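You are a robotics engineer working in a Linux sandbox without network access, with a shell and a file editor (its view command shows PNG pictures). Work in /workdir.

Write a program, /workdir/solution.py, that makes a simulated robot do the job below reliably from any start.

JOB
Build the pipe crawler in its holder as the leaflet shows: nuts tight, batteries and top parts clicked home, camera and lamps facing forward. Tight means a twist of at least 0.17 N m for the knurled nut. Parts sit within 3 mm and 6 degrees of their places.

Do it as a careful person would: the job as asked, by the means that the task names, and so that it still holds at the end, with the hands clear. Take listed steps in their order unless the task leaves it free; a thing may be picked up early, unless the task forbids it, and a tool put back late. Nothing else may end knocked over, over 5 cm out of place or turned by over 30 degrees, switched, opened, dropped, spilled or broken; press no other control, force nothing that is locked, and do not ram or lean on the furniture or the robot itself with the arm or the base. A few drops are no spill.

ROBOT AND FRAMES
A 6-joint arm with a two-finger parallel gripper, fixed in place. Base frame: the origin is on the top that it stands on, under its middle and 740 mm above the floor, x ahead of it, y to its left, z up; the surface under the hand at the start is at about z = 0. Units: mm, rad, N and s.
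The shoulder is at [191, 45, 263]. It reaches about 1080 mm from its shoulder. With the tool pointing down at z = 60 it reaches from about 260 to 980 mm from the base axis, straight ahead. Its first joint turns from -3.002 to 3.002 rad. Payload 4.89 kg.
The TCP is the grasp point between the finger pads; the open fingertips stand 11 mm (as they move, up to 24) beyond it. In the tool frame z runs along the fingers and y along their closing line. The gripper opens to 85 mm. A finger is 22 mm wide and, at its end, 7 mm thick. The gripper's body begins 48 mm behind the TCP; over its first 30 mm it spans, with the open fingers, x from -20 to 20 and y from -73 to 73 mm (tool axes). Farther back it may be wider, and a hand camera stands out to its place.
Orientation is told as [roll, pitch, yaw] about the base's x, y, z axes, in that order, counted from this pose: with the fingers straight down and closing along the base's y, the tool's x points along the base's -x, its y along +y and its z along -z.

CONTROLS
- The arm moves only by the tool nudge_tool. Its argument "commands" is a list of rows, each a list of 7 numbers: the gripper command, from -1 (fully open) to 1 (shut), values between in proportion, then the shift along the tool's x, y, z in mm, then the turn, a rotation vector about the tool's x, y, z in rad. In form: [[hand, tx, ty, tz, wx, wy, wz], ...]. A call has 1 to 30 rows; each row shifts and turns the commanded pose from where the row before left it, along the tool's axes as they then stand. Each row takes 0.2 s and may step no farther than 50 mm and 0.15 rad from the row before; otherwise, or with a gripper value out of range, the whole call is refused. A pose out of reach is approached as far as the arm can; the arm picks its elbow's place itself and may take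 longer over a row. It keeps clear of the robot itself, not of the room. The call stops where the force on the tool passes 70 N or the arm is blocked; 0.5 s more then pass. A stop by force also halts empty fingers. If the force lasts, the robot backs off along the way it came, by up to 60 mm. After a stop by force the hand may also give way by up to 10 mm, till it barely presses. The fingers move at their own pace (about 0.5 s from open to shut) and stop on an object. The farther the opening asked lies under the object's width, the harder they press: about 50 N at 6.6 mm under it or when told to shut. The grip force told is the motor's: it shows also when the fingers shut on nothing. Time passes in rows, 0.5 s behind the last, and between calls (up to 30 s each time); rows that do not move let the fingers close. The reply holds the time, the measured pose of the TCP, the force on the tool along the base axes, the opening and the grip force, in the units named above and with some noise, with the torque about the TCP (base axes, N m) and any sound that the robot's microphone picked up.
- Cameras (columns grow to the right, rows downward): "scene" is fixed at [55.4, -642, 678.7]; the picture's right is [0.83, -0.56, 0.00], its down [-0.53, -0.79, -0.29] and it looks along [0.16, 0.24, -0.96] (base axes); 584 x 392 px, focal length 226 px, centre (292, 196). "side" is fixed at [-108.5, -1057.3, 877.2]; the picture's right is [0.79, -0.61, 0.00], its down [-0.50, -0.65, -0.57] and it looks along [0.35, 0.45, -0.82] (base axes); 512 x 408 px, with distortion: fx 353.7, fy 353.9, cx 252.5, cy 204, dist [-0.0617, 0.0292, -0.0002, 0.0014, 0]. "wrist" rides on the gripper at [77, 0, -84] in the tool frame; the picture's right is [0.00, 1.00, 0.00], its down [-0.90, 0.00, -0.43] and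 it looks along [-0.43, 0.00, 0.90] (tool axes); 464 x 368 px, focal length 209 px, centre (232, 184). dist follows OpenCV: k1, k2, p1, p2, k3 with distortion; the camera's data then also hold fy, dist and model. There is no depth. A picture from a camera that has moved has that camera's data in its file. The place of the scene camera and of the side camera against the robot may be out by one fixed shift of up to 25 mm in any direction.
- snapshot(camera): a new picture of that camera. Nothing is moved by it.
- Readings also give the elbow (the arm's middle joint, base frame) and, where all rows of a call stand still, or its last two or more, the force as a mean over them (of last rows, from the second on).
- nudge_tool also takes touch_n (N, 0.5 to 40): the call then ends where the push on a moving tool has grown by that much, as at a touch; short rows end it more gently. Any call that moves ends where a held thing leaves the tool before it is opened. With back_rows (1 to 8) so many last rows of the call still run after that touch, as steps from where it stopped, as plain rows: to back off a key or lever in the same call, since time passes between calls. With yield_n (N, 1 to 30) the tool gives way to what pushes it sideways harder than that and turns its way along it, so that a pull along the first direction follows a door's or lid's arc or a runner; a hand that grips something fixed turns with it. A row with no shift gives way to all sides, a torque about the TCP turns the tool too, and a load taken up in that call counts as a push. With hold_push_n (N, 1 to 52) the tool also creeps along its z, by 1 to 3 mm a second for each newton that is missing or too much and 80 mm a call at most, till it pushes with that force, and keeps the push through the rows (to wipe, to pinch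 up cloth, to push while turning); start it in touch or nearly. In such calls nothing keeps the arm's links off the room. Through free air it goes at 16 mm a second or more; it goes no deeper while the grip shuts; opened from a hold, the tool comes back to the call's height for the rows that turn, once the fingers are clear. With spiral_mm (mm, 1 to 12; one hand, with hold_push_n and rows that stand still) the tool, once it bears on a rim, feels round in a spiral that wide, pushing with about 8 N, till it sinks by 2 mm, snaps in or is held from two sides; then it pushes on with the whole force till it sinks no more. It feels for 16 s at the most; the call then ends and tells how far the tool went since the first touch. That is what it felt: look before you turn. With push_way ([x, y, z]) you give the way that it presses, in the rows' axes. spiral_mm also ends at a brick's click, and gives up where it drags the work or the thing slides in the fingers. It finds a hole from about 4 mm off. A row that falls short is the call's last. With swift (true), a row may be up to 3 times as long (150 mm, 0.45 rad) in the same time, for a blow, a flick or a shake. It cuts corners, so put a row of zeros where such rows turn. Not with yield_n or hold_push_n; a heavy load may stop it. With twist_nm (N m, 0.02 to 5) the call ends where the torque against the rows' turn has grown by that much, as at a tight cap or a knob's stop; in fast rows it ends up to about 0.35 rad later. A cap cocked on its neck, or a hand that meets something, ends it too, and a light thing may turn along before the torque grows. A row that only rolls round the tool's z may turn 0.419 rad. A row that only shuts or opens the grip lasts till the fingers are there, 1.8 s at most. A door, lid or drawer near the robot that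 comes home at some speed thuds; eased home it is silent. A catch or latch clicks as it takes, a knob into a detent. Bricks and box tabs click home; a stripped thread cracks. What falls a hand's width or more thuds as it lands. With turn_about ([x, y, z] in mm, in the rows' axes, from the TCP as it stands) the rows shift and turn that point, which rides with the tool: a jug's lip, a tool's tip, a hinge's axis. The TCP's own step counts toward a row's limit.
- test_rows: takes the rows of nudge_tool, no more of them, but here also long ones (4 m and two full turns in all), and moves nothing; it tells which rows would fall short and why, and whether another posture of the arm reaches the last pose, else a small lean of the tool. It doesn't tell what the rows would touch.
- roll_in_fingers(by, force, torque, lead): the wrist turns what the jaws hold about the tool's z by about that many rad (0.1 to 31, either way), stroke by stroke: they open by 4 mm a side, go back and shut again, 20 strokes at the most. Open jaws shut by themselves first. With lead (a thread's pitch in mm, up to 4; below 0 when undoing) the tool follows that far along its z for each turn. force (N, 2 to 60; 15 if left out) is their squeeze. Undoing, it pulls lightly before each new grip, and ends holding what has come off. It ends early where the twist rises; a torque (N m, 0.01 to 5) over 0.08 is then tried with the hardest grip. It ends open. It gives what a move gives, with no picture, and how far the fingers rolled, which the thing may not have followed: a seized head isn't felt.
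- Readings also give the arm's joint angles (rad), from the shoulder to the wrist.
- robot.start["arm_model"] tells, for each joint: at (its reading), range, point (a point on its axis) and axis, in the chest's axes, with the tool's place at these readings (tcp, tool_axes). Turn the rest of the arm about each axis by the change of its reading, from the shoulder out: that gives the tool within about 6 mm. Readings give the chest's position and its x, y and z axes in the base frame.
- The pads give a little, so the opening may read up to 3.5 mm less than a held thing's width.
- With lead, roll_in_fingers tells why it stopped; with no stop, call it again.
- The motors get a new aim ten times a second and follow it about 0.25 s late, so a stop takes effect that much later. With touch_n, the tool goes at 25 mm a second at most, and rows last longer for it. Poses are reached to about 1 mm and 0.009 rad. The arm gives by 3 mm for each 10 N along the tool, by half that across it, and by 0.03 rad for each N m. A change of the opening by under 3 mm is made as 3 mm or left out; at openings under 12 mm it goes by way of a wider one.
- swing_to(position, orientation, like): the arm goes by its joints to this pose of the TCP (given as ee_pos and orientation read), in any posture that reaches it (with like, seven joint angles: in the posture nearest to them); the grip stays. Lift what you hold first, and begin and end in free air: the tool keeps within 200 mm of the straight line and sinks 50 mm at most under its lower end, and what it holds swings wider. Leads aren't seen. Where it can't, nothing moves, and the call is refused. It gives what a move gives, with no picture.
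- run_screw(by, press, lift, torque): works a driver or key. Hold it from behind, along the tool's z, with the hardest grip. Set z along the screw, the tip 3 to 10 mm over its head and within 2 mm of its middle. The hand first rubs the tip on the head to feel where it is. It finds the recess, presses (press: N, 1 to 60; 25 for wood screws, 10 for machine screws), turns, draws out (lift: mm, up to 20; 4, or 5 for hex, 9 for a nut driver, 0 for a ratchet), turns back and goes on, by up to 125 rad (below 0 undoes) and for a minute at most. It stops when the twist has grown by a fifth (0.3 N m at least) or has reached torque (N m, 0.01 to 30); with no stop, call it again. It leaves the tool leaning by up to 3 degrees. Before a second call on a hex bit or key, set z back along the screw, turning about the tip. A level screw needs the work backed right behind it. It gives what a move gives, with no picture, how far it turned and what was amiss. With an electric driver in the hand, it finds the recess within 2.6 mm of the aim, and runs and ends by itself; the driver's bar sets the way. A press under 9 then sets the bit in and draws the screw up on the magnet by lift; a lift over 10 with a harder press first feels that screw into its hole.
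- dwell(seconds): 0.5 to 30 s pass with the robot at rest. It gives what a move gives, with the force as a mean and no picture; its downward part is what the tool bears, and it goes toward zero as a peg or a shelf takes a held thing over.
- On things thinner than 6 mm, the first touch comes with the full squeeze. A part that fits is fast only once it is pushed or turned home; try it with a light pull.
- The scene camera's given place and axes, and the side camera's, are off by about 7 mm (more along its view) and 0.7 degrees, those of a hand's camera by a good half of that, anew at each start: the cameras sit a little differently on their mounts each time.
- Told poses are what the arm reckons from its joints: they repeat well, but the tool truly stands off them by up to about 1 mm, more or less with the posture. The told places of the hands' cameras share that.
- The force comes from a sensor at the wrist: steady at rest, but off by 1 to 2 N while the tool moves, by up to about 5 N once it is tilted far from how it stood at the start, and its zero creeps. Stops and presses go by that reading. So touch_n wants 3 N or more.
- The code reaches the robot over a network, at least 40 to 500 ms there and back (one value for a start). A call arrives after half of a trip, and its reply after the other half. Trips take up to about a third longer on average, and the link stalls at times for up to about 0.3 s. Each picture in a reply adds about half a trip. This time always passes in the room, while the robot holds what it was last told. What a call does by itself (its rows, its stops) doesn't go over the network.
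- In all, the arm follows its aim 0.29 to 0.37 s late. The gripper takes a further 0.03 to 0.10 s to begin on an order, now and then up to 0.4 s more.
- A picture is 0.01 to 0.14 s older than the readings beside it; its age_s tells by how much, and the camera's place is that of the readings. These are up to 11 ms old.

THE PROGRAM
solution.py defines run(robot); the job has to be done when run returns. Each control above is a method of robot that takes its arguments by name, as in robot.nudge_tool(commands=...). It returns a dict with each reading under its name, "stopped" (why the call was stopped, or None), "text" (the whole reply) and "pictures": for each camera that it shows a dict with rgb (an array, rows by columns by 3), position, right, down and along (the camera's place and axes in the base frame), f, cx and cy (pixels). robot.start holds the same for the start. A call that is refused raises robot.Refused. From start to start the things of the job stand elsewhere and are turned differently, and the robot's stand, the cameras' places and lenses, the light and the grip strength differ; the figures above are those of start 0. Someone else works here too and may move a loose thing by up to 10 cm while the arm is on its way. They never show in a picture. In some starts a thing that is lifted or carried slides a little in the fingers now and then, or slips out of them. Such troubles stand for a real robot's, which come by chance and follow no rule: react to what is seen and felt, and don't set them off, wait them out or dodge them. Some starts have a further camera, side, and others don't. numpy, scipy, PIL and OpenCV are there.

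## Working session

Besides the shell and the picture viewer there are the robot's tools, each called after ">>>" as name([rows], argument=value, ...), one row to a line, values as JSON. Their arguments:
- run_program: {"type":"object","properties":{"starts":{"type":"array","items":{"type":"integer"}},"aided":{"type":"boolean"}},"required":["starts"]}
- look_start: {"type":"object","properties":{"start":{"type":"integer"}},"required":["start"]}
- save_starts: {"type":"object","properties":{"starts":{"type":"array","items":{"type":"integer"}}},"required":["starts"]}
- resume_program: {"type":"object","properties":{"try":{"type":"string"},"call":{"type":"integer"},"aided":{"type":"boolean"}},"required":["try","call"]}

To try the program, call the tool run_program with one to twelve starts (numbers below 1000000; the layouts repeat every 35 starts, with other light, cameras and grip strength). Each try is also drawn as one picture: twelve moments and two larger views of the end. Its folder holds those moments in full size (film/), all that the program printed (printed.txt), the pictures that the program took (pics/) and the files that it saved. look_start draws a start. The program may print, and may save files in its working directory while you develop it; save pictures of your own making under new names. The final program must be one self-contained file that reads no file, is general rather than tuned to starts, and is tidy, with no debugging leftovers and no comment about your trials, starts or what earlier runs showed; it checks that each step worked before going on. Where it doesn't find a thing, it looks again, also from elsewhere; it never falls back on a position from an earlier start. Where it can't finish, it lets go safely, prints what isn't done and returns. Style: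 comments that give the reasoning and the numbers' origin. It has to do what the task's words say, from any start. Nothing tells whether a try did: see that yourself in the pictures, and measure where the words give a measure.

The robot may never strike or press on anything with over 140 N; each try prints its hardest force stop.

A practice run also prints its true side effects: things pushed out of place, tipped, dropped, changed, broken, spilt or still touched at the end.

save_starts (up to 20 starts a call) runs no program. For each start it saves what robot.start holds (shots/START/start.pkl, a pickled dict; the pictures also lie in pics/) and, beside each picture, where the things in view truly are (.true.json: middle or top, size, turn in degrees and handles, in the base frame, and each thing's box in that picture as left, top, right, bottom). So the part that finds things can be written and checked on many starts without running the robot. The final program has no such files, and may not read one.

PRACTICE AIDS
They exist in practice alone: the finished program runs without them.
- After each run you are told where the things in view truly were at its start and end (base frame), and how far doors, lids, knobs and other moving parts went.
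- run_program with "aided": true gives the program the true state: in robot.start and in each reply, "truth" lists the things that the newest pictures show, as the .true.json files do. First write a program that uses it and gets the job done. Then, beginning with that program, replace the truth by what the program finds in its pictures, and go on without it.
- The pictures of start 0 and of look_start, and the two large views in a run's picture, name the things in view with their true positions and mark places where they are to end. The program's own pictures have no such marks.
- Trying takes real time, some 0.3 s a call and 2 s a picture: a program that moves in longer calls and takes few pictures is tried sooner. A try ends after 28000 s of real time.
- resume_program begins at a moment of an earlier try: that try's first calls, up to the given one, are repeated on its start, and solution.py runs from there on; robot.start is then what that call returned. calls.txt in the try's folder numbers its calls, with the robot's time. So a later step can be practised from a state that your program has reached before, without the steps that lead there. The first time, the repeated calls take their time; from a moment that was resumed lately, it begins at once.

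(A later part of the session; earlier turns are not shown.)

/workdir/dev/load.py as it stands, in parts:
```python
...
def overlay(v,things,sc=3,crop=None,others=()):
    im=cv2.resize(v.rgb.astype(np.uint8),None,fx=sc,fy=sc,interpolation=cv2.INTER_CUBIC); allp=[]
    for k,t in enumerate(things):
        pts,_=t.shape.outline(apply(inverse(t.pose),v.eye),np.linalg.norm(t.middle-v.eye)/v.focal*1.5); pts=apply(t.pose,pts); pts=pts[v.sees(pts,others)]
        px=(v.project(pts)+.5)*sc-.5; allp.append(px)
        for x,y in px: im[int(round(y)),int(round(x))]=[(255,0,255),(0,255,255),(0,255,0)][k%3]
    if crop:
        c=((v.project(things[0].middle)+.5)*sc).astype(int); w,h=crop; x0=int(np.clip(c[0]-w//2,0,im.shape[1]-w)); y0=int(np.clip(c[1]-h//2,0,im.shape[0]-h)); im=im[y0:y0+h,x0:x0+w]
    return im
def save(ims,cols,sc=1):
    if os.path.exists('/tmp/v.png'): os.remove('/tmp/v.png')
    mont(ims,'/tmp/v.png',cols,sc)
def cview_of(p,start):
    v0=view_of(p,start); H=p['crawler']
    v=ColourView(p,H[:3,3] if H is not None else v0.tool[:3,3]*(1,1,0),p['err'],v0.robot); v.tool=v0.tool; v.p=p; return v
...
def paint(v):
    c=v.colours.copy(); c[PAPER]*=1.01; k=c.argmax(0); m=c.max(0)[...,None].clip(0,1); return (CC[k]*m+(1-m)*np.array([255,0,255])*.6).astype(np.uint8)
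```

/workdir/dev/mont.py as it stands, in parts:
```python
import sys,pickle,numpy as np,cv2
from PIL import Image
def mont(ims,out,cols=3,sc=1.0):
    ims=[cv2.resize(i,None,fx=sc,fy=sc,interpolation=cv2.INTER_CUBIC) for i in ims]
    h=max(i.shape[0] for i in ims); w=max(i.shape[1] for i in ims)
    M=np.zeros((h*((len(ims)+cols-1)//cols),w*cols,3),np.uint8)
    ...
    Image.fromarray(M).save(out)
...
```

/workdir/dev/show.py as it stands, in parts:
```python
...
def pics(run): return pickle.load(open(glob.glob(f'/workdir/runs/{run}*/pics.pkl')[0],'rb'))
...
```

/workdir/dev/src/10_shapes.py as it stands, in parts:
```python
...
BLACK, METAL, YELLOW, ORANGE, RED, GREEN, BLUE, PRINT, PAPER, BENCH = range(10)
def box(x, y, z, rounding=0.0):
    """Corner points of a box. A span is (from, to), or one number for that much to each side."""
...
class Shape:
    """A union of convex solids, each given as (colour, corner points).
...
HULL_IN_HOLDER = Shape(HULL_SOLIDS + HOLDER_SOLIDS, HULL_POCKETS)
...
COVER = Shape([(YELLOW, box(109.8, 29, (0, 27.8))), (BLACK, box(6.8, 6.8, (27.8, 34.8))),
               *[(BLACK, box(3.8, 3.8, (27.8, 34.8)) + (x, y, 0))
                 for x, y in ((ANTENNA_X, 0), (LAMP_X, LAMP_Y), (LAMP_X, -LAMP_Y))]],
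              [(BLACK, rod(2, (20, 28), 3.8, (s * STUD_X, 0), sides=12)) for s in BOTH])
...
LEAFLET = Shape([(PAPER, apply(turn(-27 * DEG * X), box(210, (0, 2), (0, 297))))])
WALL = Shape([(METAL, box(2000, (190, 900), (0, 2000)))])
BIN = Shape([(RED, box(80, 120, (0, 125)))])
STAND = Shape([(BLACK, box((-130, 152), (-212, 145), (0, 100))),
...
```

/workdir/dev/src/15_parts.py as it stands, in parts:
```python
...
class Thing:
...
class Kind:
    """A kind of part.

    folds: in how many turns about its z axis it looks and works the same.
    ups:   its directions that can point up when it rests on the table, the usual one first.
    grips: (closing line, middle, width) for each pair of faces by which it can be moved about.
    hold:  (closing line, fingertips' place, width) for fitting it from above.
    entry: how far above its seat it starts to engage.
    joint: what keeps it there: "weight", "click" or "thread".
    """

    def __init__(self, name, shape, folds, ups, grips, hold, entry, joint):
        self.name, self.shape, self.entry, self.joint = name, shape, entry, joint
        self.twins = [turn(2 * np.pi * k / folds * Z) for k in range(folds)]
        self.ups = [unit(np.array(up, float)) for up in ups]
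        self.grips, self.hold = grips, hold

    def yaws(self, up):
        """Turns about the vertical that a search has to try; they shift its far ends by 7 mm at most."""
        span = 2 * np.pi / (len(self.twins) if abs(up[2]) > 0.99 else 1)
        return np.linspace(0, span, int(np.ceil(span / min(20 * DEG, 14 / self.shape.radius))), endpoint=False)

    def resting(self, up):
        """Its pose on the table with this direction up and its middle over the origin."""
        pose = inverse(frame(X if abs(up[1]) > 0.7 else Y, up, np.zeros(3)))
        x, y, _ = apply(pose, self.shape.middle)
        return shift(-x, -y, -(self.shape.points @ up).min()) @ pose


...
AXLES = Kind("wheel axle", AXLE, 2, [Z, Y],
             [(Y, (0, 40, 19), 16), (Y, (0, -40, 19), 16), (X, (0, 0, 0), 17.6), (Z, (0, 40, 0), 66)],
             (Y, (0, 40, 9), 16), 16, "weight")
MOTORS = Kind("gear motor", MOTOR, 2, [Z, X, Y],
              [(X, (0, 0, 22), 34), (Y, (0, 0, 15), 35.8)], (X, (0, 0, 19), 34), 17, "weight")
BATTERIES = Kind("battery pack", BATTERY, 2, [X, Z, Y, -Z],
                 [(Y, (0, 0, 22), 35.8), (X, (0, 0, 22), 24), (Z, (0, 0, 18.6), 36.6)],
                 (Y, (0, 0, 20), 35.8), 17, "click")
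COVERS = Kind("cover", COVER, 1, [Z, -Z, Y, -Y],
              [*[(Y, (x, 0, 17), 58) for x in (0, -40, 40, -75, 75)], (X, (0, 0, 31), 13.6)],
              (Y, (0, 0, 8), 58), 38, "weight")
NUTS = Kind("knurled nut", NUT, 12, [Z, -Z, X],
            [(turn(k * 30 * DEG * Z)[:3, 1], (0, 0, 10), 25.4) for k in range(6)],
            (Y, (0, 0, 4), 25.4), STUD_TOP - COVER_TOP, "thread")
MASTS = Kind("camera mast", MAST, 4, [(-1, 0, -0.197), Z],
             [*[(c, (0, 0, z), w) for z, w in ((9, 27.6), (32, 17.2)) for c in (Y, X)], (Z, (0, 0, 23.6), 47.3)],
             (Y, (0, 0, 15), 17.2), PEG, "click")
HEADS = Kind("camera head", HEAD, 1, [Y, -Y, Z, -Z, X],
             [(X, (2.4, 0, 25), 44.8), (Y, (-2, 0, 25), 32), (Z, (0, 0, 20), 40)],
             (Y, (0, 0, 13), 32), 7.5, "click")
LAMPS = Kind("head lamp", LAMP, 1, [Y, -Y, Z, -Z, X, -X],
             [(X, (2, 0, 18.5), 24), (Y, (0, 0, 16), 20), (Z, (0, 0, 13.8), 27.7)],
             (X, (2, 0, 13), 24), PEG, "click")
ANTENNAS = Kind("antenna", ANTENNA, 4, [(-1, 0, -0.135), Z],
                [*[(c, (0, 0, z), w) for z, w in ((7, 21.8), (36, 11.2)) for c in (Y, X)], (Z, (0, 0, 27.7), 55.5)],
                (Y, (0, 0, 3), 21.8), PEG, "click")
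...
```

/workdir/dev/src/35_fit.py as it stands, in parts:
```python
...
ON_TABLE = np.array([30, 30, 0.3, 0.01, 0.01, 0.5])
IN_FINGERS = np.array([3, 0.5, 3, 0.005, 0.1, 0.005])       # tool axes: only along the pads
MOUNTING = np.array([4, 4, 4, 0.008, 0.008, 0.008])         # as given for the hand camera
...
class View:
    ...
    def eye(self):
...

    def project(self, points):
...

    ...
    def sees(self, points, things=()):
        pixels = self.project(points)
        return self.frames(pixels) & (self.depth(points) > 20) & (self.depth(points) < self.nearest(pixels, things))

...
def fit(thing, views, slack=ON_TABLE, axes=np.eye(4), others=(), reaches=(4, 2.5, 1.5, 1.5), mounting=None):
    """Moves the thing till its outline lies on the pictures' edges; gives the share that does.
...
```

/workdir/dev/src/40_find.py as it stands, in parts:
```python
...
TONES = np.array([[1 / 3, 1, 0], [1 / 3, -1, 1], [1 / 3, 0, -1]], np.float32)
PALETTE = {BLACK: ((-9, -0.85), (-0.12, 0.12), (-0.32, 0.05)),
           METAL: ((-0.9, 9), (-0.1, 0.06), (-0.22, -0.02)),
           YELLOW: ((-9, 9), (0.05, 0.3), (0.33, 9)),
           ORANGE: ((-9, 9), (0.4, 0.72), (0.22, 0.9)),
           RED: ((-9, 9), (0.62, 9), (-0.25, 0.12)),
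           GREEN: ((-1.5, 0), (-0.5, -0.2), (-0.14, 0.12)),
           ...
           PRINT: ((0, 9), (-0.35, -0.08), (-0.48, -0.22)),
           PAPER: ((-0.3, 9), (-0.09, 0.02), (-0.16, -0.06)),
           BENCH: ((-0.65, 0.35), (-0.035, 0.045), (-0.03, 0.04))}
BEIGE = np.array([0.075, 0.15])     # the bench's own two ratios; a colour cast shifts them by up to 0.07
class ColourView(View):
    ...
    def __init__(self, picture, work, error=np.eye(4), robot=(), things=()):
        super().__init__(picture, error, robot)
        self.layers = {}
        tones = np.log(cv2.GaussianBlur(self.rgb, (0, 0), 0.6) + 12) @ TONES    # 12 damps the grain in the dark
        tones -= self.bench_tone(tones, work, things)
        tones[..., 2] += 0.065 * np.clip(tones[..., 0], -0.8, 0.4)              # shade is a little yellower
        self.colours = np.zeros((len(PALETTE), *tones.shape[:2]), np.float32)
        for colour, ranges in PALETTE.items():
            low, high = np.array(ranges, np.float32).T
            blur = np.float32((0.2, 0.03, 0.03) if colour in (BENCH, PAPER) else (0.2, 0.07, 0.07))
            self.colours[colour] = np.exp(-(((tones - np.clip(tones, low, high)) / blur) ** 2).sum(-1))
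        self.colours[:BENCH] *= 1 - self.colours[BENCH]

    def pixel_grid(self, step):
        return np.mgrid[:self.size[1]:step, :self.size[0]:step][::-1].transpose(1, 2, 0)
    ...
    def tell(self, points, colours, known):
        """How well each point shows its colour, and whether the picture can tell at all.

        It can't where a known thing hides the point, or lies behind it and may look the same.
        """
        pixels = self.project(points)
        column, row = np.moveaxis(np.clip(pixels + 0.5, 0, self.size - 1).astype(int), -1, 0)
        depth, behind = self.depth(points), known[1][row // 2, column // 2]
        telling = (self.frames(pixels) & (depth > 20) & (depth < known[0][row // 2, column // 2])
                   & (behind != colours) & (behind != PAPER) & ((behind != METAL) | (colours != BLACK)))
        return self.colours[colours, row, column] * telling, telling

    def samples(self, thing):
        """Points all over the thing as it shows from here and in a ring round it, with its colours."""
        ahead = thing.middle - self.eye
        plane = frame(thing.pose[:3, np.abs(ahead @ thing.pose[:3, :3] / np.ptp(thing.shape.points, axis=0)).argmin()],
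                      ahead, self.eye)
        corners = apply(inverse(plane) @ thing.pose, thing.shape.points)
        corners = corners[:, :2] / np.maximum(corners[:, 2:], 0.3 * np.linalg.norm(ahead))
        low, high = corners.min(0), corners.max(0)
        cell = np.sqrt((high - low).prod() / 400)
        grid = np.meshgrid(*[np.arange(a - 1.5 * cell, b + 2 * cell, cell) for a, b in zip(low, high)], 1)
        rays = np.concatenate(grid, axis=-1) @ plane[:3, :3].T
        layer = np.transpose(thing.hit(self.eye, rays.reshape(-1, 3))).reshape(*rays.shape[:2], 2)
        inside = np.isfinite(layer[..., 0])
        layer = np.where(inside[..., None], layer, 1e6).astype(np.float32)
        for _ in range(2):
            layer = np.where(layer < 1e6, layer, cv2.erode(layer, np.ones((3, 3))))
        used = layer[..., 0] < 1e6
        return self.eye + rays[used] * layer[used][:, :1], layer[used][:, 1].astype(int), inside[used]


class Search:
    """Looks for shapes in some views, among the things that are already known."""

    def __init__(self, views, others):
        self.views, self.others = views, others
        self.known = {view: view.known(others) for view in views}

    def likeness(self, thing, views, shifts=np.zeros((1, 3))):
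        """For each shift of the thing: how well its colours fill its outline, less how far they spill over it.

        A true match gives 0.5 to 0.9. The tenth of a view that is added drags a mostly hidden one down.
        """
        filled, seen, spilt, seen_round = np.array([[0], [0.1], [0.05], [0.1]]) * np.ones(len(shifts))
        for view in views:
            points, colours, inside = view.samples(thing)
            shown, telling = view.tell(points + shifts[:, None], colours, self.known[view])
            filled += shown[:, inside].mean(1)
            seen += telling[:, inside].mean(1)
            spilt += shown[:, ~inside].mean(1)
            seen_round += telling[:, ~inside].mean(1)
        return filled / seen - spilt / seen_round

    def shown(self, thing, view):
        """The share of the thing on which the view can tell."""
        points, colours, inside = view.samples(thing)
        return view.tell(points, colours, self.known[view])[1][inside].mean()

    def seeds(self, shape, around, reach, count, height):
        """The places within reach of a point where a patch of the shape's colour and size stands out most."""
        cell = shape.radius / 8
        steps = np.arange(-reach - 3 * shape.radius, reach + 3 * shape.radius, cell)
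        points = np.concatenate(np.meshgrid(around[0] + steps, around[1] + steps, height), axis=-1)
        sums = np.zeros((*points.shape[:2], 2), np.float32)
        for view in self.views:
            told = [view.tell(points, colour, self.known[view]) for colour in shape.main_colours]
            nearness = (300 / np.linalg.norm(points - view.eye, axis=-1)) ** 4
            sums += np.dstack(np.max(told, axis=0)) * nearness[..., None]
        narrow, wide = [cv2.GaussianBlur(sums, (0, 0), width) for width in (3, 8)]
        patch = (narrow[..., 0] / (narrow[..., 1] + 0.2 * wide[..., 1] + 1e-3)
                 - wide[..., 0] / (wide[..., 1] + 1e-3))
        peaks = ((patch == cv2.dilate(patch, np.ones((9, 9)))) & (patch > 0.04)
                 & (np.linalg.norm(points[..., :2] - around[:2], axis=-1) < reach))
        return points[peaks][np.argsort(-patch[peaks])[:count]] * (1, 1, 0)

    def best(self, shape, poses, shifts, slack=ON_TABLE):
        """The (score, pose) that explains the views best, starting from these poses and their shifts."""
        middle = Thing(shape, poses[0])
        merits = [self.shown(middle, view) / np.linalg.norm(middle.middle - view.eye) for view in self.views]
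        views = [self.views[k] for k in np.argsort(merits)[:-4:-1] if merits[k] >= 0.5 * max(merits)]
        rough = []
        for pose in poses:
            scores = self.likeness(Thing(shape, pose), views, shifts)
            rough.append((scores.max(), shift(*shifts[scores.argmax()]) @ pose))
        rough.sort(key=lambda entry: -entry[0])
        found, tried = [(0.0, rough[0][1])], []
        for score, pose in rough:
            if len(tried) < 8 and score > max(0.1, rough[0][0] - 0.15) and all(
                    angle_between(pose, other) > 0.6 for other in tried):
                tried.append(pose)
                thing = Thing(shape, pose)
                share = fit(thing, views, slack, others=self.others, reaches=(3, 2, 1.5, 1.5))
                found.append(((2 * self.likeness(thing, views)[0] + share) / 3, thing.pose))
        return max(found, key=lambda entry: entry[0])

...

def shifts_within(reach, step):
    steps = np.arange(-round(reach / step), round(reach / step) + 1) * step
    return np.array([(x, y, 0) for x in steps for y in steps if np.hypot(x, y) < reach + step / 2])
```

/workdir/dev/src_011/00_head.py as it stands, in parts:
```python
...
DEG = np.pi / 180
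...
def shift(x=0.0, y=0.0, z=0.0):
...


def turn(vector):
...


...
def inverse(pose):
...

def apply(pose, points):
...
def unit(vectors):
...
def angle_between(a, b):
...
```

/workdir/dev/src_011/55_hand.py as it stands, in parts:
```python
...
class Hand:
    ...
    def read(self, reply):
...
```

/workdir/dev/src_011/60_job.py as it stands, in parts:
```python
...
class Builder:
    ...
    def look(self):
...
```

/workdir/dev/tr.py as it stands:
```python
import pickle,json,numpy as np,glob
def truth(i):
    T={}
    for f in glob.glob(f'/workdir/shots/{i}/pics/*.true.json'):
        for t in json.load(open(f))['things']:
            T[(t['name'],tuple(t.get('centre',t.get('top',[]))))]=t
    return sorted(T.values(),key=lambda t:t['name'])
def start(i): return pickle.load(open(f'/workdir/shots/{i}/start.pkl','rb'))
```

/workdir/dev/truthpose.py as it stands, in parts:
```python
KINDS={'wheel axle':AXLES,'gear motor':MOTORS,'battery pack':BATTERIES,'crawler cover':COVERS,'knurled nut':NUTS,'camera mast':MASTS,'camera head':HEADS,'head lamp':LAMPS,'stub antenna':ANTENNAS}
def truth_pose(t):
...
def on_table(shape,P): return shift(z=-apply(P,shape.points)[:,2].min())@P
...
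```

```bash
cd /workdir/dev; python3 - <<'E'
def sub(p,a,b,c=1):
    s=open(p).read(); assert a in s,(p,a); open(p,'w').write(s.replace(a,b))
def between(p,a,b,new):
    s=open(p).read(); i=s.index(a); j=s.index(b,i); open(p,'w').write(s[:i]+new+s[j:])
between('src/40_find.py','    def best(self','def shifts_within','''    def best(self, shape, poses, span, step, slack=ON_TABLE):
        """The Match that explains the views best, among these poses shifted by up to span."""
        steps = np.arange(-round(span / step), round(span / step) + 1) * step
        shifts = np.array([(x, y, 0) for x in steps for y in steps if np.hypot(x, y) < span + step / 2])
        first = Thing(shape, poses[0])
        away = {view: np.linalg.norm(first.middle - view.eye) for view in self.views}
        merit = {view: self.shown(first, view, shifts) / away[view] for view in self.views}
        views = [view for view in sorted(merit, key=merit.get)[-3:] if merit[view] >= max(merit.values()) / 2]
        rough = []
        for pose in poses:
            scores = self.likeness(Thing(shape, pose), views, shifts)
            rough.append(Match(scores.max(), shift(*shifts[scores.argmax()]) @ pose))
        rough.sort(key=lambda match: -match.score)
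        reach = max(3, max(step * view.focal / away[view] for view in views))
        found, tried = [NO_MATCH], []
        for score, pose in rough:
            if len(tried) < 8 and score > max(0.1, rough[0].score - 0.15) and all(
                    angle_between(pose, other) > 0.6 for other in tried):
                tried.append(pose)
                thing = Thing(shape, pose)
                share = fit(thing, views, slack, others=self.others, reaches=(reach, 3, 2, 1.5))
                found.append(Match((2 * self.likeness(thing, views)[0] + share) / 3, thing.pose))
        return max(found, key=lambda match: match.score)

    def at(self, kind, place):
        """The best Match of a part that rests in any way about this place on a level support."""
        poses = [shift(*place) @ turn(yaw * Z) @ kind.resting(up) for up in kind.ups for yaw in kind.yaws(up)]
        return self.best(kind.shape, poses, kind.shape.radius / 2, kind.shape.radius / 6)

    def near(self, kind, around, reach, count):
        """Matches of a part on the table, at the likeliest places within reach of a point."""
        height = 1.3 * apply(kind.resting(kind.ups[0]), kind.shape.middle)[2]
        return [self.at(kind, seed) for seed in self.seeds(kind.shape, around, reach, count, height)]


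''')
s=open('src/40_find.py').read(); open('src/40_find.py','w').write(s[:s.index('def shifts_within')])
between('src/40_find.py','    def shown(self','    def seeds(','''    def shown(self, thing, view, shifts=NO_SHIFT):
        """The share of the thing on which the view can tell."""
        points, colours, inside = view.samples(thing)
        return view.tell(points + shifts[:, None], colours, self.known[view])[1][:, inside].mean()

''')
sub('src/40_find.py','shifts=np.zeros((1, 3))','shifts=NO_SHIFT')
sub('src/40_find.py','class Search:','''Match = collections.namedtuple("Match", "score pose")
NO_MATCH, NO_SHIFT = Match(0.0, None), np.zeros((1, 3))


class Search:''')
E
cat >> load.py <<'E'
def perr(kind,pose,T):
    """error to nearest truth of this kind: mm, degrees (modulo twins)"""
    ts=[t for t in T if KINDS.get(t['name']) is kind]; m=apply(pose,kind.shape.middle)
    if not ts: return 999,999,None
    t=min(ts,key=lambda t:np.linalg.norm(t['centre']-m)); P=truth_pose(t)
    a=min(angle_between(pose@w,P) for w in kind.twins)/DEG
    if kind is AXLES: a=np.arccos(abs(pose[:3,1]@P[:3,1]).clip(0,1))/DEG
    if kind is NUTS: a=np.arccos((pose[:3,2]@P[:3,2]).clip(-1,1))/DEG
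    return np.linalg.norm(t['centre']-m),a,t
ALL=[COVERS,AXLES,BATTERIES,NUTS,ANTENNAS,HEADS,MOTORS,LAMPS,MASTS]
E
cat > tparts.py <<'E'
from load import *
for run in sys.argv[1:]:
    D=pics(run); P=[p for p in D['pics'] if p['name']=='survey']; nxt=D['pics'][len(P)]; H=nxt['crawler']
    for p in P: p['err']=nxt['err']; p['crawler']=H
    t0=time.time(); V=[cview_of(p,D['start']) for p in P]; T=[t for p in P for t in p['truth']]+D['start']['truth']
    hull=Thing(HULL_IN_HOLDER,H); S=Search(V[:2],[hull])
    L=[S.best(LEAFLET,[H@turn(k*np.pi*Z)@shift(0,200)@turn(y*DEG*Z) for y in range(-12,13,6)],380,20) for k in (0,1)]
    lt=[t for t in T if t['name']=='crawler leaflet']
    print(run,'leaflet',[round(m.score,2) for m in L],(inverse(truth_pose(lt[0]))@L[0].pose)[:2,3] if lt else '',f'{time.time()-t0:.1f}s')
    known=[hull,Thing(LEAFLET,L[0].pose)]; S=Search(V,known)
    B=[S.best(BIN,[shift(*s)@turn(y*DEG*Z) for y in range(0,180,10)],90,15) for s in S.seeds(BIN,H[:3,3],900,2,80)]
    print(' bin',[(round(m.score,2),(inverse(H)@m.pose)[:2,3].round()) for m in B if m.pose is not None],[(apply(inverse(H),np.array(t['centre'])).round(),t['size']) for p in D['pics'] for t in p['truth'] if t['name']=='parts bin'][:1])
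    for kind in ALL:
        t0=time.time(); M=S.near(kind,H[:3,3],650,5)
        print(' ',kind.name.ljust(13),f'{time.time()-t0:.1f}s',*['| %.2f %.0f %.0f'%(m.score,*perr(kind,m.pose,T)[:2]) for m in M if m.pose is not None])
E
(OMP_NUM_THREADS=1 python3 tparts.py 011_start0 009 > /tmp/a.txt 2>&1 &  OMP_NUM_THREADS=1 python3 tparts.py 011_start4 > /tmp/b.txt 2>&1; wait); cat /tmp/a.txt /tmp/b.txt
```

```text
011_start0 leaflet [np.float64(0.54), np.float64(0.11)] [13.88 79.42] 1.9s
 bin [(np.float64(0.65), array([601., 292.]))] [(array([551., 311.,  62.]), [150.0, 235.0, 125.0])]
  cover         5.1s | 0.85 1 0 | 0.34 391 180 | 0.14 423 180
  wheel axle    1.1s | 0.15 662 54 | 0.23 73 19 | 0.15 589 63 | 0.25 721 65
  battery pack  1.0s | 0.85 1 0 | 0.77 1 1
  knurled nut   1.6s | 0.82 1 0 | 0.81 1 0 | 0.42 508 0 | 0.28 470 90 | 0.35 365 90
  antenna       0.7s | 0.77 1 0 | 0.26 722 121 | 0.19 856 20
  camera head   2.2s | 0.80 1 0 | 0.20 396 99
  gear motor    2.1s | 0.76 2 1 | 0.36 607 10 | 0.31 294 93 | 0.34 392 93 | 0.37 158 92
  head lamp     3.5s | 0.78 1 1 | 0.79 1 0 | 0.61 394 98 | 0.49 103 180 | 0.57 428 98
  camera mast   1.1s | 0.67 1 0 | 0.38 616 41 | 0.44 769 77 | 0.43 371 154 | 0.40 428 153
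009 leaflet [np.float64(0.64), np.float64(0.05)] [2.   2.47] 1.8s
 bin [(np.float64(0.63), array([561., 319.]))] [(array([550., 310.,  62.]), [150.0, 235.0, 125.0])]
  cover         3.2s | 0.77 5 180
  wheel axle    1.4s | 0.25 610 55 | 0.14 512 58 | 0.22 43 89 | 0.24 10 4
  battery pack  1.1s | 0.81 1 1 | 0.71 1 1
  knurled nut   1.7s | 0.78 1 0 | 0.83 1 1 | 0.39 292 90 | 0.22 413 90 | 0.30 387 90
  antenna       0.4s | 0.77 1 0
  camera head   1.0s | 0.79 1 1
  gear motor    2.3s | 0.32 417 119 | 0.28 344 115 | 0.28 257 18 | 0.68 1 0 | 0.25 161 90
  head lamp     3.9s | 0.78 1 0 | 0.70 1 1 | 0.44 113 115 | 0.46 237 180 | 0.36 478 106
  camera mast   1.4s | 0.58 1 0 | 0.32 266 103 | 0.36 175 4 | 0.34 708 27 | 0.31 180 147
011_start4 leaflet [np.float64(0.64), np.float64(0.04)] [1.31 3.28] 2.0s
 bin [(np.float64(0.61), array([600., 291.]))] [(array([549., 310.,  62.]), [150.0, 235.0, 125.0])]
  cover         2.1s | 0.79 4 179
  wheel axle    1.1s | 0.14 504 17 | 0.22 599 25 | 0.24 24 34
  battery pack  1.1s | 0.74 1 0 | 0.74 1 0
  knurled nut   1.5s | 0.86 2 0 | 0.85 2 0 | 0.31 722 90 | 0.23 687 90 | 0.39 611 90
  antenna       0.4s | 0.79 2 0
  camera head   1.0s | 0.78 1 0
  gear motor    2.0s | 0.39 698 9 | 0.79 1 0 | 0.30 476 96 | 0.33 355 103 | 0.41 274 96
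  head lamp     4.0s | 0.78 1 1 | 0.79 2 0 | 0.58 444 180 | 0.55 177 123 | 0.44 366 132
  camera mast   0.9s | 0.62 2 0 | 0.32 705 158 | 0.41 898 138 | 0.40 863 56 | 0.33 226 22
```

```bash
cd /workdir/dev; cat > t9.py <<'E'
from load import *
ims=[]
for run in ('011_start0','011_start4'):
    D=pics(run); P=[p for p in D['pics'] if p['name']=='survey']; nxt=D['pics'][len(P)]; H=nxt['crawler']
    for p in P: p['err']=nxt['err']; p['crawler']=H
    V=[cview_of(p,D['start']) for p in P[:2]]; S=Search(V,[Thing(HULL_IN_HOLDER,H)])
    m=S.best(LEAFLET,[H@shift(0,200)@turn(y*DEG*Z) for y in range(-12,13,6)],380,20)
    v=max(V,key=lambda v:S.shown(Thing(LEAFLET,m.pose),v)); ims+=[overlay(v,[Thing(LEAFLET,m.pose)],1),paint(v),V[1-V.index(v)].rgb.astype(np.uint8)]
    print((inverse(H)@m.pose)[:2,3],[S.shown(Thing(LEAFLET,m.pose),v) for v in V])
save(ims,3)
E
sed -i 's/for x,y in px: im\[int(round(y)),int(round(x))\]/for x,y in px: im[min(int(round(y)),len(im)-1),int(round(x))]/' load.py; OMP_NUM_THREADS=1 python3 t9.py
```

```text
[-204.85  278.73] [np.float64(0.0), np.float64(0.40114613180515757)]
[-135.24  209.46] [np.float64(0.050955414012738856), np.float64(0.6047904191616766)]
```

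View /tmp/v.png

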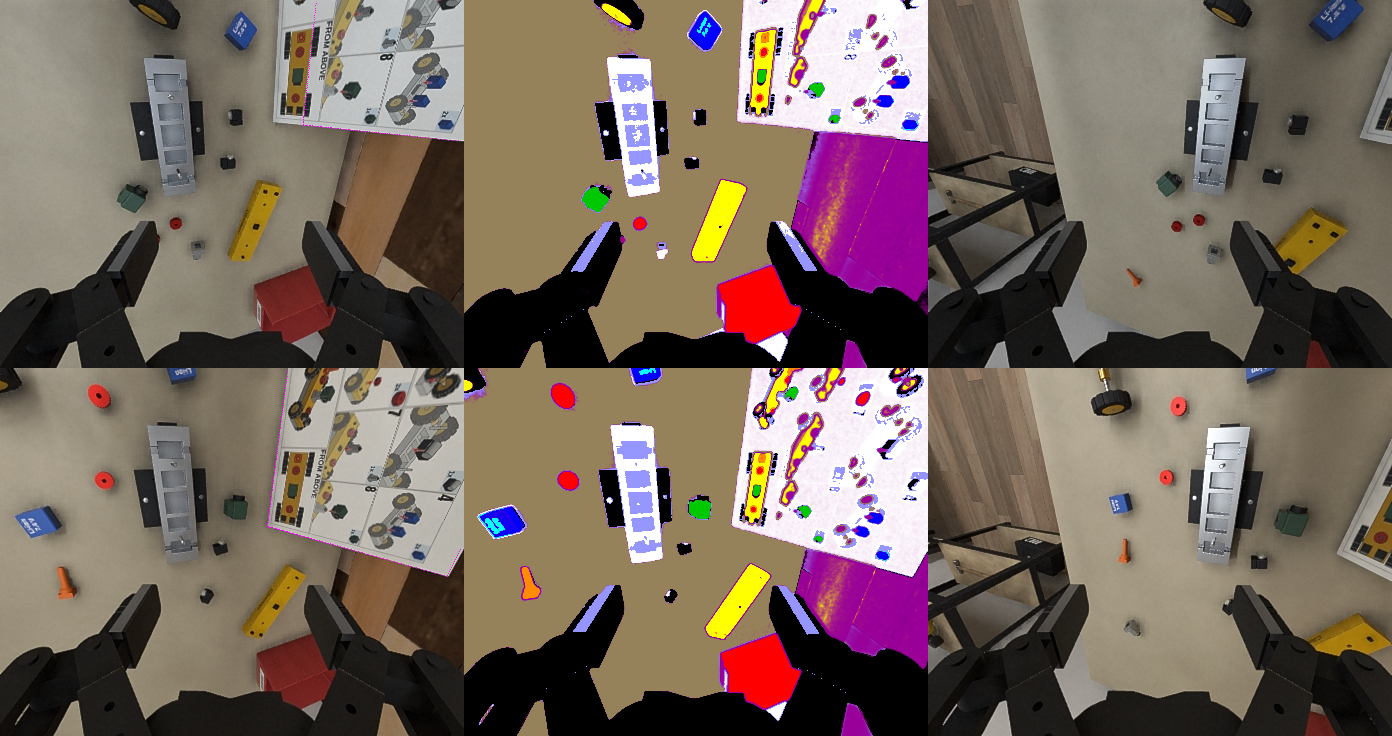

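```bash
cd /workdir/dev; cat > ed.py <<'E'
def sub(p,a,b):
    p='/workdir/dev/'+p; s=open(p).read(); assert a in s,(p,a); open(p,'w').write(s.replace(a,b))
def between(p,a,b,new):
    p='/workdir/dev/'+p; s=open(p).read(); i=s.index(a); j=s.index(b,i) if b else len(s); open(p,'w').write(s[:i]+new+s[j:])
E
python3 - <<'E'
from ed import *
F='src/40_find.py'
sub(F,"BLACK: ((-9, -0.85), (-0.12, 0.12), (-0.32, 0.05))","BLACK: ((-9, -0.9), (-0.12, 0.16), (-0.32, 0.4))")
sub(F,"YELLOW: ((-9, 9)","YELLOW: ((-0.95, 9)")
sub(F,"           PAPER: ((-0.3, 9), (-0.09, 0.02), (-0.16, -0.06)),\n","")
sub(F,"np.zeros((len(PALETTE), *tones","np.zeros((BENCH + 1, *tones")
sub(F,"if colour in (BENCH, PAPER)","if colour == BENCH")
sub(F,"        self.colours[:BENCH] *= 1 - self.colours[BENCH]\n","        self.colours[:BENCH] *= 1 - self.colours[BENCH]\n        self.colours[PAPER] = self.colours[:PAPER].max(0)                       # the leaflet shows them all\n")
sub(F,"def samples(self, thing):","def samples(self, thing, count=400):")
sub(F,".prod() / 400)",".prod() / count)")
sub(F,'''        grid = np.meshgrid(*[np.arange(a - 1.5 * cell, b + 2 * cell, cell) for a, b in zip(low, high)], 1)''','''        ring = round(np.sqrt(count) / 10)
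        grid = np.meshgrid(*[np.arange(a - (ring - 0.5) * cell, b + ring * cell, cell) for a, b in zip(low, high)], 1)''')
sub(F,"        for _ in range(2):\n","        for _ in range(ring):\n")
between(F,'Match = collections',None,'''Match = collections.namedtuple("Match", "score pose")
NO_MATCH, NO_SHIFT = Match(0.0, None), np.zeros((1, 3))
LIKELY, CERTAIN = 0.5, 0.68     # true matches score 0.55 to 0.9, look-alikes less than 0.5 as a rule


def best_of(matches):
    return max(matches, key=lambda match: match.score, default=NO_MATCH)


def shifts_within(span, step, rising=False):
    """A level disc of shifts, or a ball."""
    steps = np.arange(-round(span / step), round(span / step) + 1) * step
    shifts = np.array(list(itertools.product(steps, steps, steps if rising else [0])))
    return shifts[np.linalg.norm(shifts, axis=1) < span + step / 2]


class Search:
    """Looks for shapes in some views, among the things that are already known."""

    def __init__(self, views, others, on_bench=True):
        self.views, self.others, self.on_bench = views, others, on_bench
        self.known = {view: view.known(others) for view in views}

    def likeness(self, thing, views, shifts=NO_SHIFT, count=400):
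        """For each shift of the thing: how well its colours fill its outline, less how far they spill over.

        A rim that is neither bench nor a known thing counts as half a spill: that rules out the floor.
        The tenth of a view that the sums start from drags a mostly hidden thing down.
        """
        filled, seen, spilt, seen_round = np.array([[0], [0.1], [0.05], [0.1]]) * np.ones(len(shifts))
        for view in views:
            points, colours, inside = view.samples(thing, count)
            agrees, strange, telling = view.tell(points + shifts[:, None], colours, self.known[view])
            filled += agrees[:, inside].mean(1)
            seen += telling[:, inside].mean(1)
            spilt += np.maximum(agrees, strange * self.on_bench / 2)[:, ~inside].mean(1)
            seen_round += telling[:, ~inside].mean(1)
        return filled / seen - spilt / seen_round

    def shown(self, thing, view, shifts=NO_SHIFT):
        """The share of the thing on which the view can tell."""
        points, colours, inside = view.samples(thing)
        return view.tell(points + shifts[:, None], colours, self.known[view])[2][:, inside].mean()

    def seeds(self, shape, around, reach, count, heights):
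        """The points within reach of a place at which a patch of the shape's colour and size stands out most."""
        steps = np.arange(-reach - 3 * shape.radius, reach + 3 * shape.radius, shape.radius / 8)
        peaks = []
        for height in heights:
            points = np.concatenate(np.meshgrid(around[0] + steps, around[1] + steps, height), axis=-1)
            sums = np.zeros((*points.shape[:2], 2), np.float32)
            for view in self.views:
                agrees, _, telling = np.max([view.tell(points, colour, self.known[view])
                                             for colour in shape.main_colours], axis=0)
                sums += np.dstack([agrees, telling]) * (300 / np.linalg.norm(points - view.eye, axis=-1))[..., None] ** 4
            narrow, wide = [cv2.GaussianBlur(sums, (0, 0), width) for width in (3, 8)]
            patch = narrow[..., 0] / (narrow[..., 1] + wide[..., 1] / 5 + 1e-3) - wide[..., 0] / (wide[..., 1] + 1e-3)
            tops = ((patch == cv2.dilate(patch, np.ones((9, 9)))) & (patch > 0.04)
                    & (np.linalg.norm(points[..., :2] - around[:2], axis=-1) < reach))
            peaks += zip(patch[tops], points[tops])
        seeds = []
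        for _, point in sorted(peaks, key=lambda peak: -peak[0]):
            if len(seeds) < count and all(np.linalg.norm(point - seed) > shape.radius for seed in seeds):
                seeds.append(point)
        return seeds

    def best(self, shape, poses, span, step, slack=ON_TABLE, doubt=lambda pose: 0):
        """The Match that explains the views best, among these poses shifted by up to span."""
        shifts, first = shifts_within(span, step, slack is ANYHOW), Thing(shape, poses[0])
        away = {view: np.linalg.norm(first.middle - view.eye) for view in self.views}
        merit = {view: self.shown(first, view, shifts) / away[view] for view in self.views}
        views = [view for view in sorted(merit, key=merit.get)[-3:] if merit[view] >= max(merit.values()) / 2]
        rough = []
        for pose in poses:
            scores = self.likeness(Thing(shape, pose), views, shifts)
            rough.append(Match(scores.max() - doubt(pose), shift(*shifts[scores.argmax()]) @ pose))
        rough.sort(key=lambda match: -match.score)
        reach = max(3, *[step * view.focal / away[view] for view in views])
        found, tried = [], []
        for score, pose in rough:
            if len(tried) < 12 and score > max(0.1, rough[0].score - 0.15) and all(
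                    angle_between(pose, other) > 0.6 for other in tried):
                tried.append(pose)
                thing = Thing(shape, pose)
                share = fit(thing, views, slack, others=self.others, reaches=(reach, 3, 3, 2, 1.5))
                likeness = self.likeness(thing, views, count=1600)[0]
                found.append(Match((2 * likeness + share) / 3 - doubt(pose), thing.pose))
        return best_of(found)

    def at(self, kind, place, likely_up=None):
        """The best Match of a part that rests on the table about this place.

        Lying on another face than expected has to show: it costs 0.04, twice the scatter of the score.
        """
        poses = [shift(*place[:2]) @ turn(yaw * Z) @ kind.resting(up) for up in kind.ups for yaw in kind.yaws(up)]
        return self.best(kind.shape, poses, 0.8 * kind.shape.radius, kind.shape.radius / 6,
                         doubt=lambda pose: 0.04 * (likely_up is not None and pose[2, :3] @ likely_up < 0.9))

    def near(self, kind, around, reach, count, likely_up=None):
        """Matches of a part on the table, at the likeliest places within reach of a point."""
        height = 1.3 * apply(kind.resting(kind.ups[0]), kind.shape.middle)[2]
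        return [self.at(kind, seed, likely_up) for seed in self.seeds(kind.shape, around, reach, count, [height])]

    def anyhow(self, kind, around, reach):
        """The best Match of a part that may lean or lie on something. It takes views from several sides."""
        matches = []
        for seed in self.seeds(kind.shape, around, reach, 3, range(15, 130, 15)):
            poses = [shift(*seed) @ turned @ shift(*-kind.shape.middle) for turned in kind.attitudes]
            matches.append(self.best(kind.shape, poses, 0.6 * kind.shape.radius, kind.shape.radius / 5, ANYHOW))
        match = best_of(matches)
        return match if match.pose is None else match._replace(pose=kind.plainest(match.pose))


''')
between(F,'        """How well each point shows','        pixels = self.project(points)','''        """How well each point shows its colour, how strange it looks, and whether the picture can tell.

        It can't where a known thing hides the point, or lies behind it and may look the same.
        """
''')
sub(F,"        return self.colours[colours, row, column] * telling, telling","        strange = (1 - self.colours[BENCH, row, column]) * (behind < 0)\n        return self.colours[colours, row, column] * telling, strange * telling, telling")
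sub('src/35_fit.py',"IN_FINGERS =","ANYHOW = np.array([30, 30, 30, 0.5, 0.5, 0.5])\nIN_FINGERS =")
sub('src/15_parts.py','''    def resting(self''','''    def plainest(self, pose):
        """Of the poses that look the same, the one that is nearest to a way of resting."""
        return max((pose @ same for same in self.alike), key=lambda same: (self.ups @ same[2, :3]).max() + same[2, 2] / 99)

    def settled(self, pose):
        """The direction that comes out on top if the part is put down as it is."""
        return self.ups[np.argmax(self.ups @ pose[2, :3])]

    @functools.cached_property
    def attitudes(self):
        """Turns some 25 degrees apart that cover all the ways in which the part can look."""
        chosen, alike = np.eye(4)[None], np.array(self.alike)
        for vector in Rotation.random(4000, random_state=0).as_rotvec():
            traces = np.einsum("aij,bij->ab", chosen[:, :3, :3], (turn(vector) @ alike)[:, :3, :3])
            if traces.max() < 1 + 2 * np.cos(25 * DEG):
                chosen = np.vstack([chosen, [turn(vector)]])
        return chosen

    def resting(self''')
sub('src/15_parts.py',"        self.ups = [unit(np.array(up, float)) for up in ups]\n","        self.alike = [twin @ turn(k * 15 * DEG * Y) for twin in self.twins for k in range(24 if rolls else 1)]\n        self.ups = unit(np.array(ups, float))\n")
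sub('src/15_parts.py',"hold, entry, joint):","hold, entry, joint, rolls=False):")
sub('src/15_parts.py','''16, "weight")''','''16, "weight", rolls=True)''')
sub('src/15_parts.py','''    joint: what keeps it there: "weight", "click" or "thread".\n''','''    joint: what keeps it there: "weight", "click" or "thread".\n    rolls: whether it is round about its y axis.\n''')
sub('src/10_shapes.py',"BIN = Shape([(RED, box(80, 120, (0, 125)))])","BIN = Shape([(RED, box(75, 118, (0, 125)))])")
sub('tparts.py',"S=Search(V[:2],[hull])","S=Search(V[:2],[hull],False)")
sub('tparts.py',"S=Search(V,known)","S=Search(V,known,False)")
sub('tparts.py',"900,2,80)","900,2,[80])"); sub('tparts.py',"shift(*s)@","shift(*s[:2])@")
sub('tparts.py',"    for kind in ALL:","    S=Search(V,known); print([len(k.attitudes) for k in ALL])\n    for kind in ALL:"); sub('tparts.py',"650,5)","650,5,kind.ups[0])")
E
(OMP_NUM_THREADS=1 python3 tparts.py 011_start0 009 > /tmp/a.txt 2>&1 &  OMP_NUM_THREADS=1 python3 tparts.py 011_start4 > /tmp/b.txt 2>&1; wait); cat /tmp/a.txt /tmp/b.txt | sed 's/np.float64//g'
```

```text
011_start0 leaflet [(0.45), (0.3)] [25.84  3.62] 1.9s
 bin [((0.67), array([556., 316.]))] [(array([551., 311.,  62.]), [150.0, 235.0, 125.0])]
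[443, 24, 250, 49, 140, 443, 250, 443, 140]
  cover         7.0s | 0.72 5 180
  wheel axle    2.4s | 0.72 2 1 | 0.74 1 0
  battery pack  1.9s | 0.69 1 0 | 0.63 1 1
  knurled nut   2.4s | 0.71 1 0 | 0.70 1 0 | 0.21 506 0 | 0.14 368 0
  antenna       0.6s | 0.62 1 0
  camera head   1.7s | 0.75 1 0
  gear motor    4.1s | 0.74 2 1 | 0.35 122 25 | 0.34 607 27 | 0.27 291 104 | 0.26 387 92
  head lamp     7.1s | 0.76 1 1 | 0.72 1 0 | 0.47 105 180 | 0.53 394 98 | 0.50 427 45
  camera mast   2.1s | 0.36 728 90 | 0.64 1 0 | 0.35 621 78 | 0.25 458 158 | 0.33 275 5
009 leaflet [(0.71), (0.22)] [2.   2.48] 1.8s
 bin [((0.61), array([556., 323.]))] [(array([550., 310.,  62.]), [150.0, 235.0, 125.0])]
[443, 24, 250, 49, 140, 443, 250, 443, 140]
  cover         3.7s | 0.74 2 1
  wheel axle    2.5s | 0.68 1 0 | 0.68 1 0
  battery pack  2.4s | 0.66 1 1 | 0.59 1 1
  knurled nut   2.6s | 0.65 1 0 | 0.69 1 1 | 0.15 292 90
  antenna       0.6s | 0.61 1 0
  camera head   1.9s | 0.76 1 1
  gear motor    4.7s | 0.27 417 119 | 0.28 348 39 | 0.26 258 60 | 0.60 1 0 | 0.17 168 90
  head lamp     8.2s | 0.73 1 1 | 0.69 1 1 | 0.45 236 124 | 0.43 112 122 | 0.30 482 63
  camera mast   2.7s | 0.57 1 0 | 0.29 266 104 | 0.35 175 3 | 0.24 703 50 | 0.29 180 147
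011_start4 leaflet [(0.72), (0.37)] [1.3  3.32] 2.0s
 bin [((0.64), array([598., 285.]))] [(array([549., 310.,  62.]), [150.0, 235.0, 125.0])]
[443, 24, 250, 49, 140, 443, 250, 443, 140]
  cover         3.7s | 0.70 4 180
  wheel axle    2.0s | 0.68 1 1
  battery pack  2.3s | 0.62 1 0 | 0.58 1 0
  knurled nut   2.4s | 0.72 2 0 | 0.71 2 0 | 0.10 722 90 | 0.18 611 90
  antenna       0.6s | 0.67 2 0
  camera head   2.0s | 0.76 1 0
  gear motor    3.9s | 0.38 698 9 | 0.76 1 0 | 0.27 481 94 | 0.28 355 103 | 0.34 274 96
  head lamp     8.8s | 0.76 1 1 | 0.78 2 0 | 0.50 179 86 | 0.53 444 116 | 0.32 367 166
  camera mast   1.7s | 0.62 2 0 | 0.37 898 138 | 0.27 692 88 | 0.32 869 55 | 0.25 222 127
```

```bash
cd /workdir/dev; python3 - <<'E'
from ed import *
F='src/40_find.py'
sub(F,"           BENCH: (","           PAPER: ((-0.3, 9), (-0.09, 0.02), (-0.16, -0.06)),\n           BENCH: (")
sub(F,"np.zeros((BENCH + 1, *tones","np.zeros((len(PALETTE), *tones")
sub(F,"if colour == BENCH","if colour in (BENCH, PAPER)")
sub(F,"        self.colours[PAPER] = self.colours[:PAPER].max(0)                       # the leaflet shows them all\n","        self.colours[PAPER] = np.delete(self.colours, (METAL, BENCH), 0).max(0)  # with the kit printed on it\n        self.strange = 1 - cv2.dilate(self.colours[BENCH], np.ones((5, 5)))      # colours bleed by 2 pixels\n")
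sub(F,"(1 - self.colours[BENCH, row, column])","self.strange[row, column]")
E
cat > t10.py <<'E'
from load import *
ims=[]
for run in ('011_start0','011_start4'):
    D=pics(run); P=[p for p in D['pics'] if p['name']=='survey']; nxt=D['pics'][len(P)]; H=nxt['crawler']
    for p in P: p['err']=nxt['err']; p['crawler']=H
    V=[cview_of(p,D['start']) for p in P]; S=Search(V,[Thing(HULL_IN_HOLDER,H)])
    t=[t for t in D['start']['truth'] if t['name']=='crawler cover'][0]; P0=on_table(COVER,truth_pose(t))
    vs=sorted(V,key=lambda v:S.shown(Thing(COVER,P0),v)/np.linalg.norm(P0[:3,3]-v.eye))[-3:]
    for P1 in (P0,P0@turn(np.pi*Z),on_table(COVER,P0@turn(np.pi*X))):
        c=Thing(COVER,P1); s=fit(c,vs,reaches=(6,3,2,1.5)); print(round(s,3),S.likeness(c,vs,count=1600),S.likeness(c,vs),c.middle)
    m=S.at(COVERS,P0[:3,3],Z); print(m.score,m.pose[2,2],perr(COVERS,m.pose,[t])[:2])
    c=Thing(COVER,m.pose); ims+=[overlay(v,[c],2,(440,440)) for v in vs]
save(ims,3)
E
OMP_NUM_THREADS=1 python3 t10.py
```

```text
0.845 [0.87] [0.86] [ 440.95 -756.43   17.23]
0.743 [0.86] [0.85] [ 440.91 -756.48   17.26]
0.605 [0.88] [0.87] [ 438.89 -753.22   17.14]
0.8628735373899227 0.9999895510623176 (np.float64(1.4242298219580658), np.float64(0.28017899782749517))
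0.863 [0.88] [0.83] [ 959.16 -329.36   17.11]
0.77 [0.86] [0.87] [ 959.14 -329.41   17.14]
0.595 [0.87] [0.85] [ 954.09 -328.5    17.14]
0.8711640082133187 0.9999839406521251 (np.float64(1.504640656560128), np.float64(0.5027790783225804))
```

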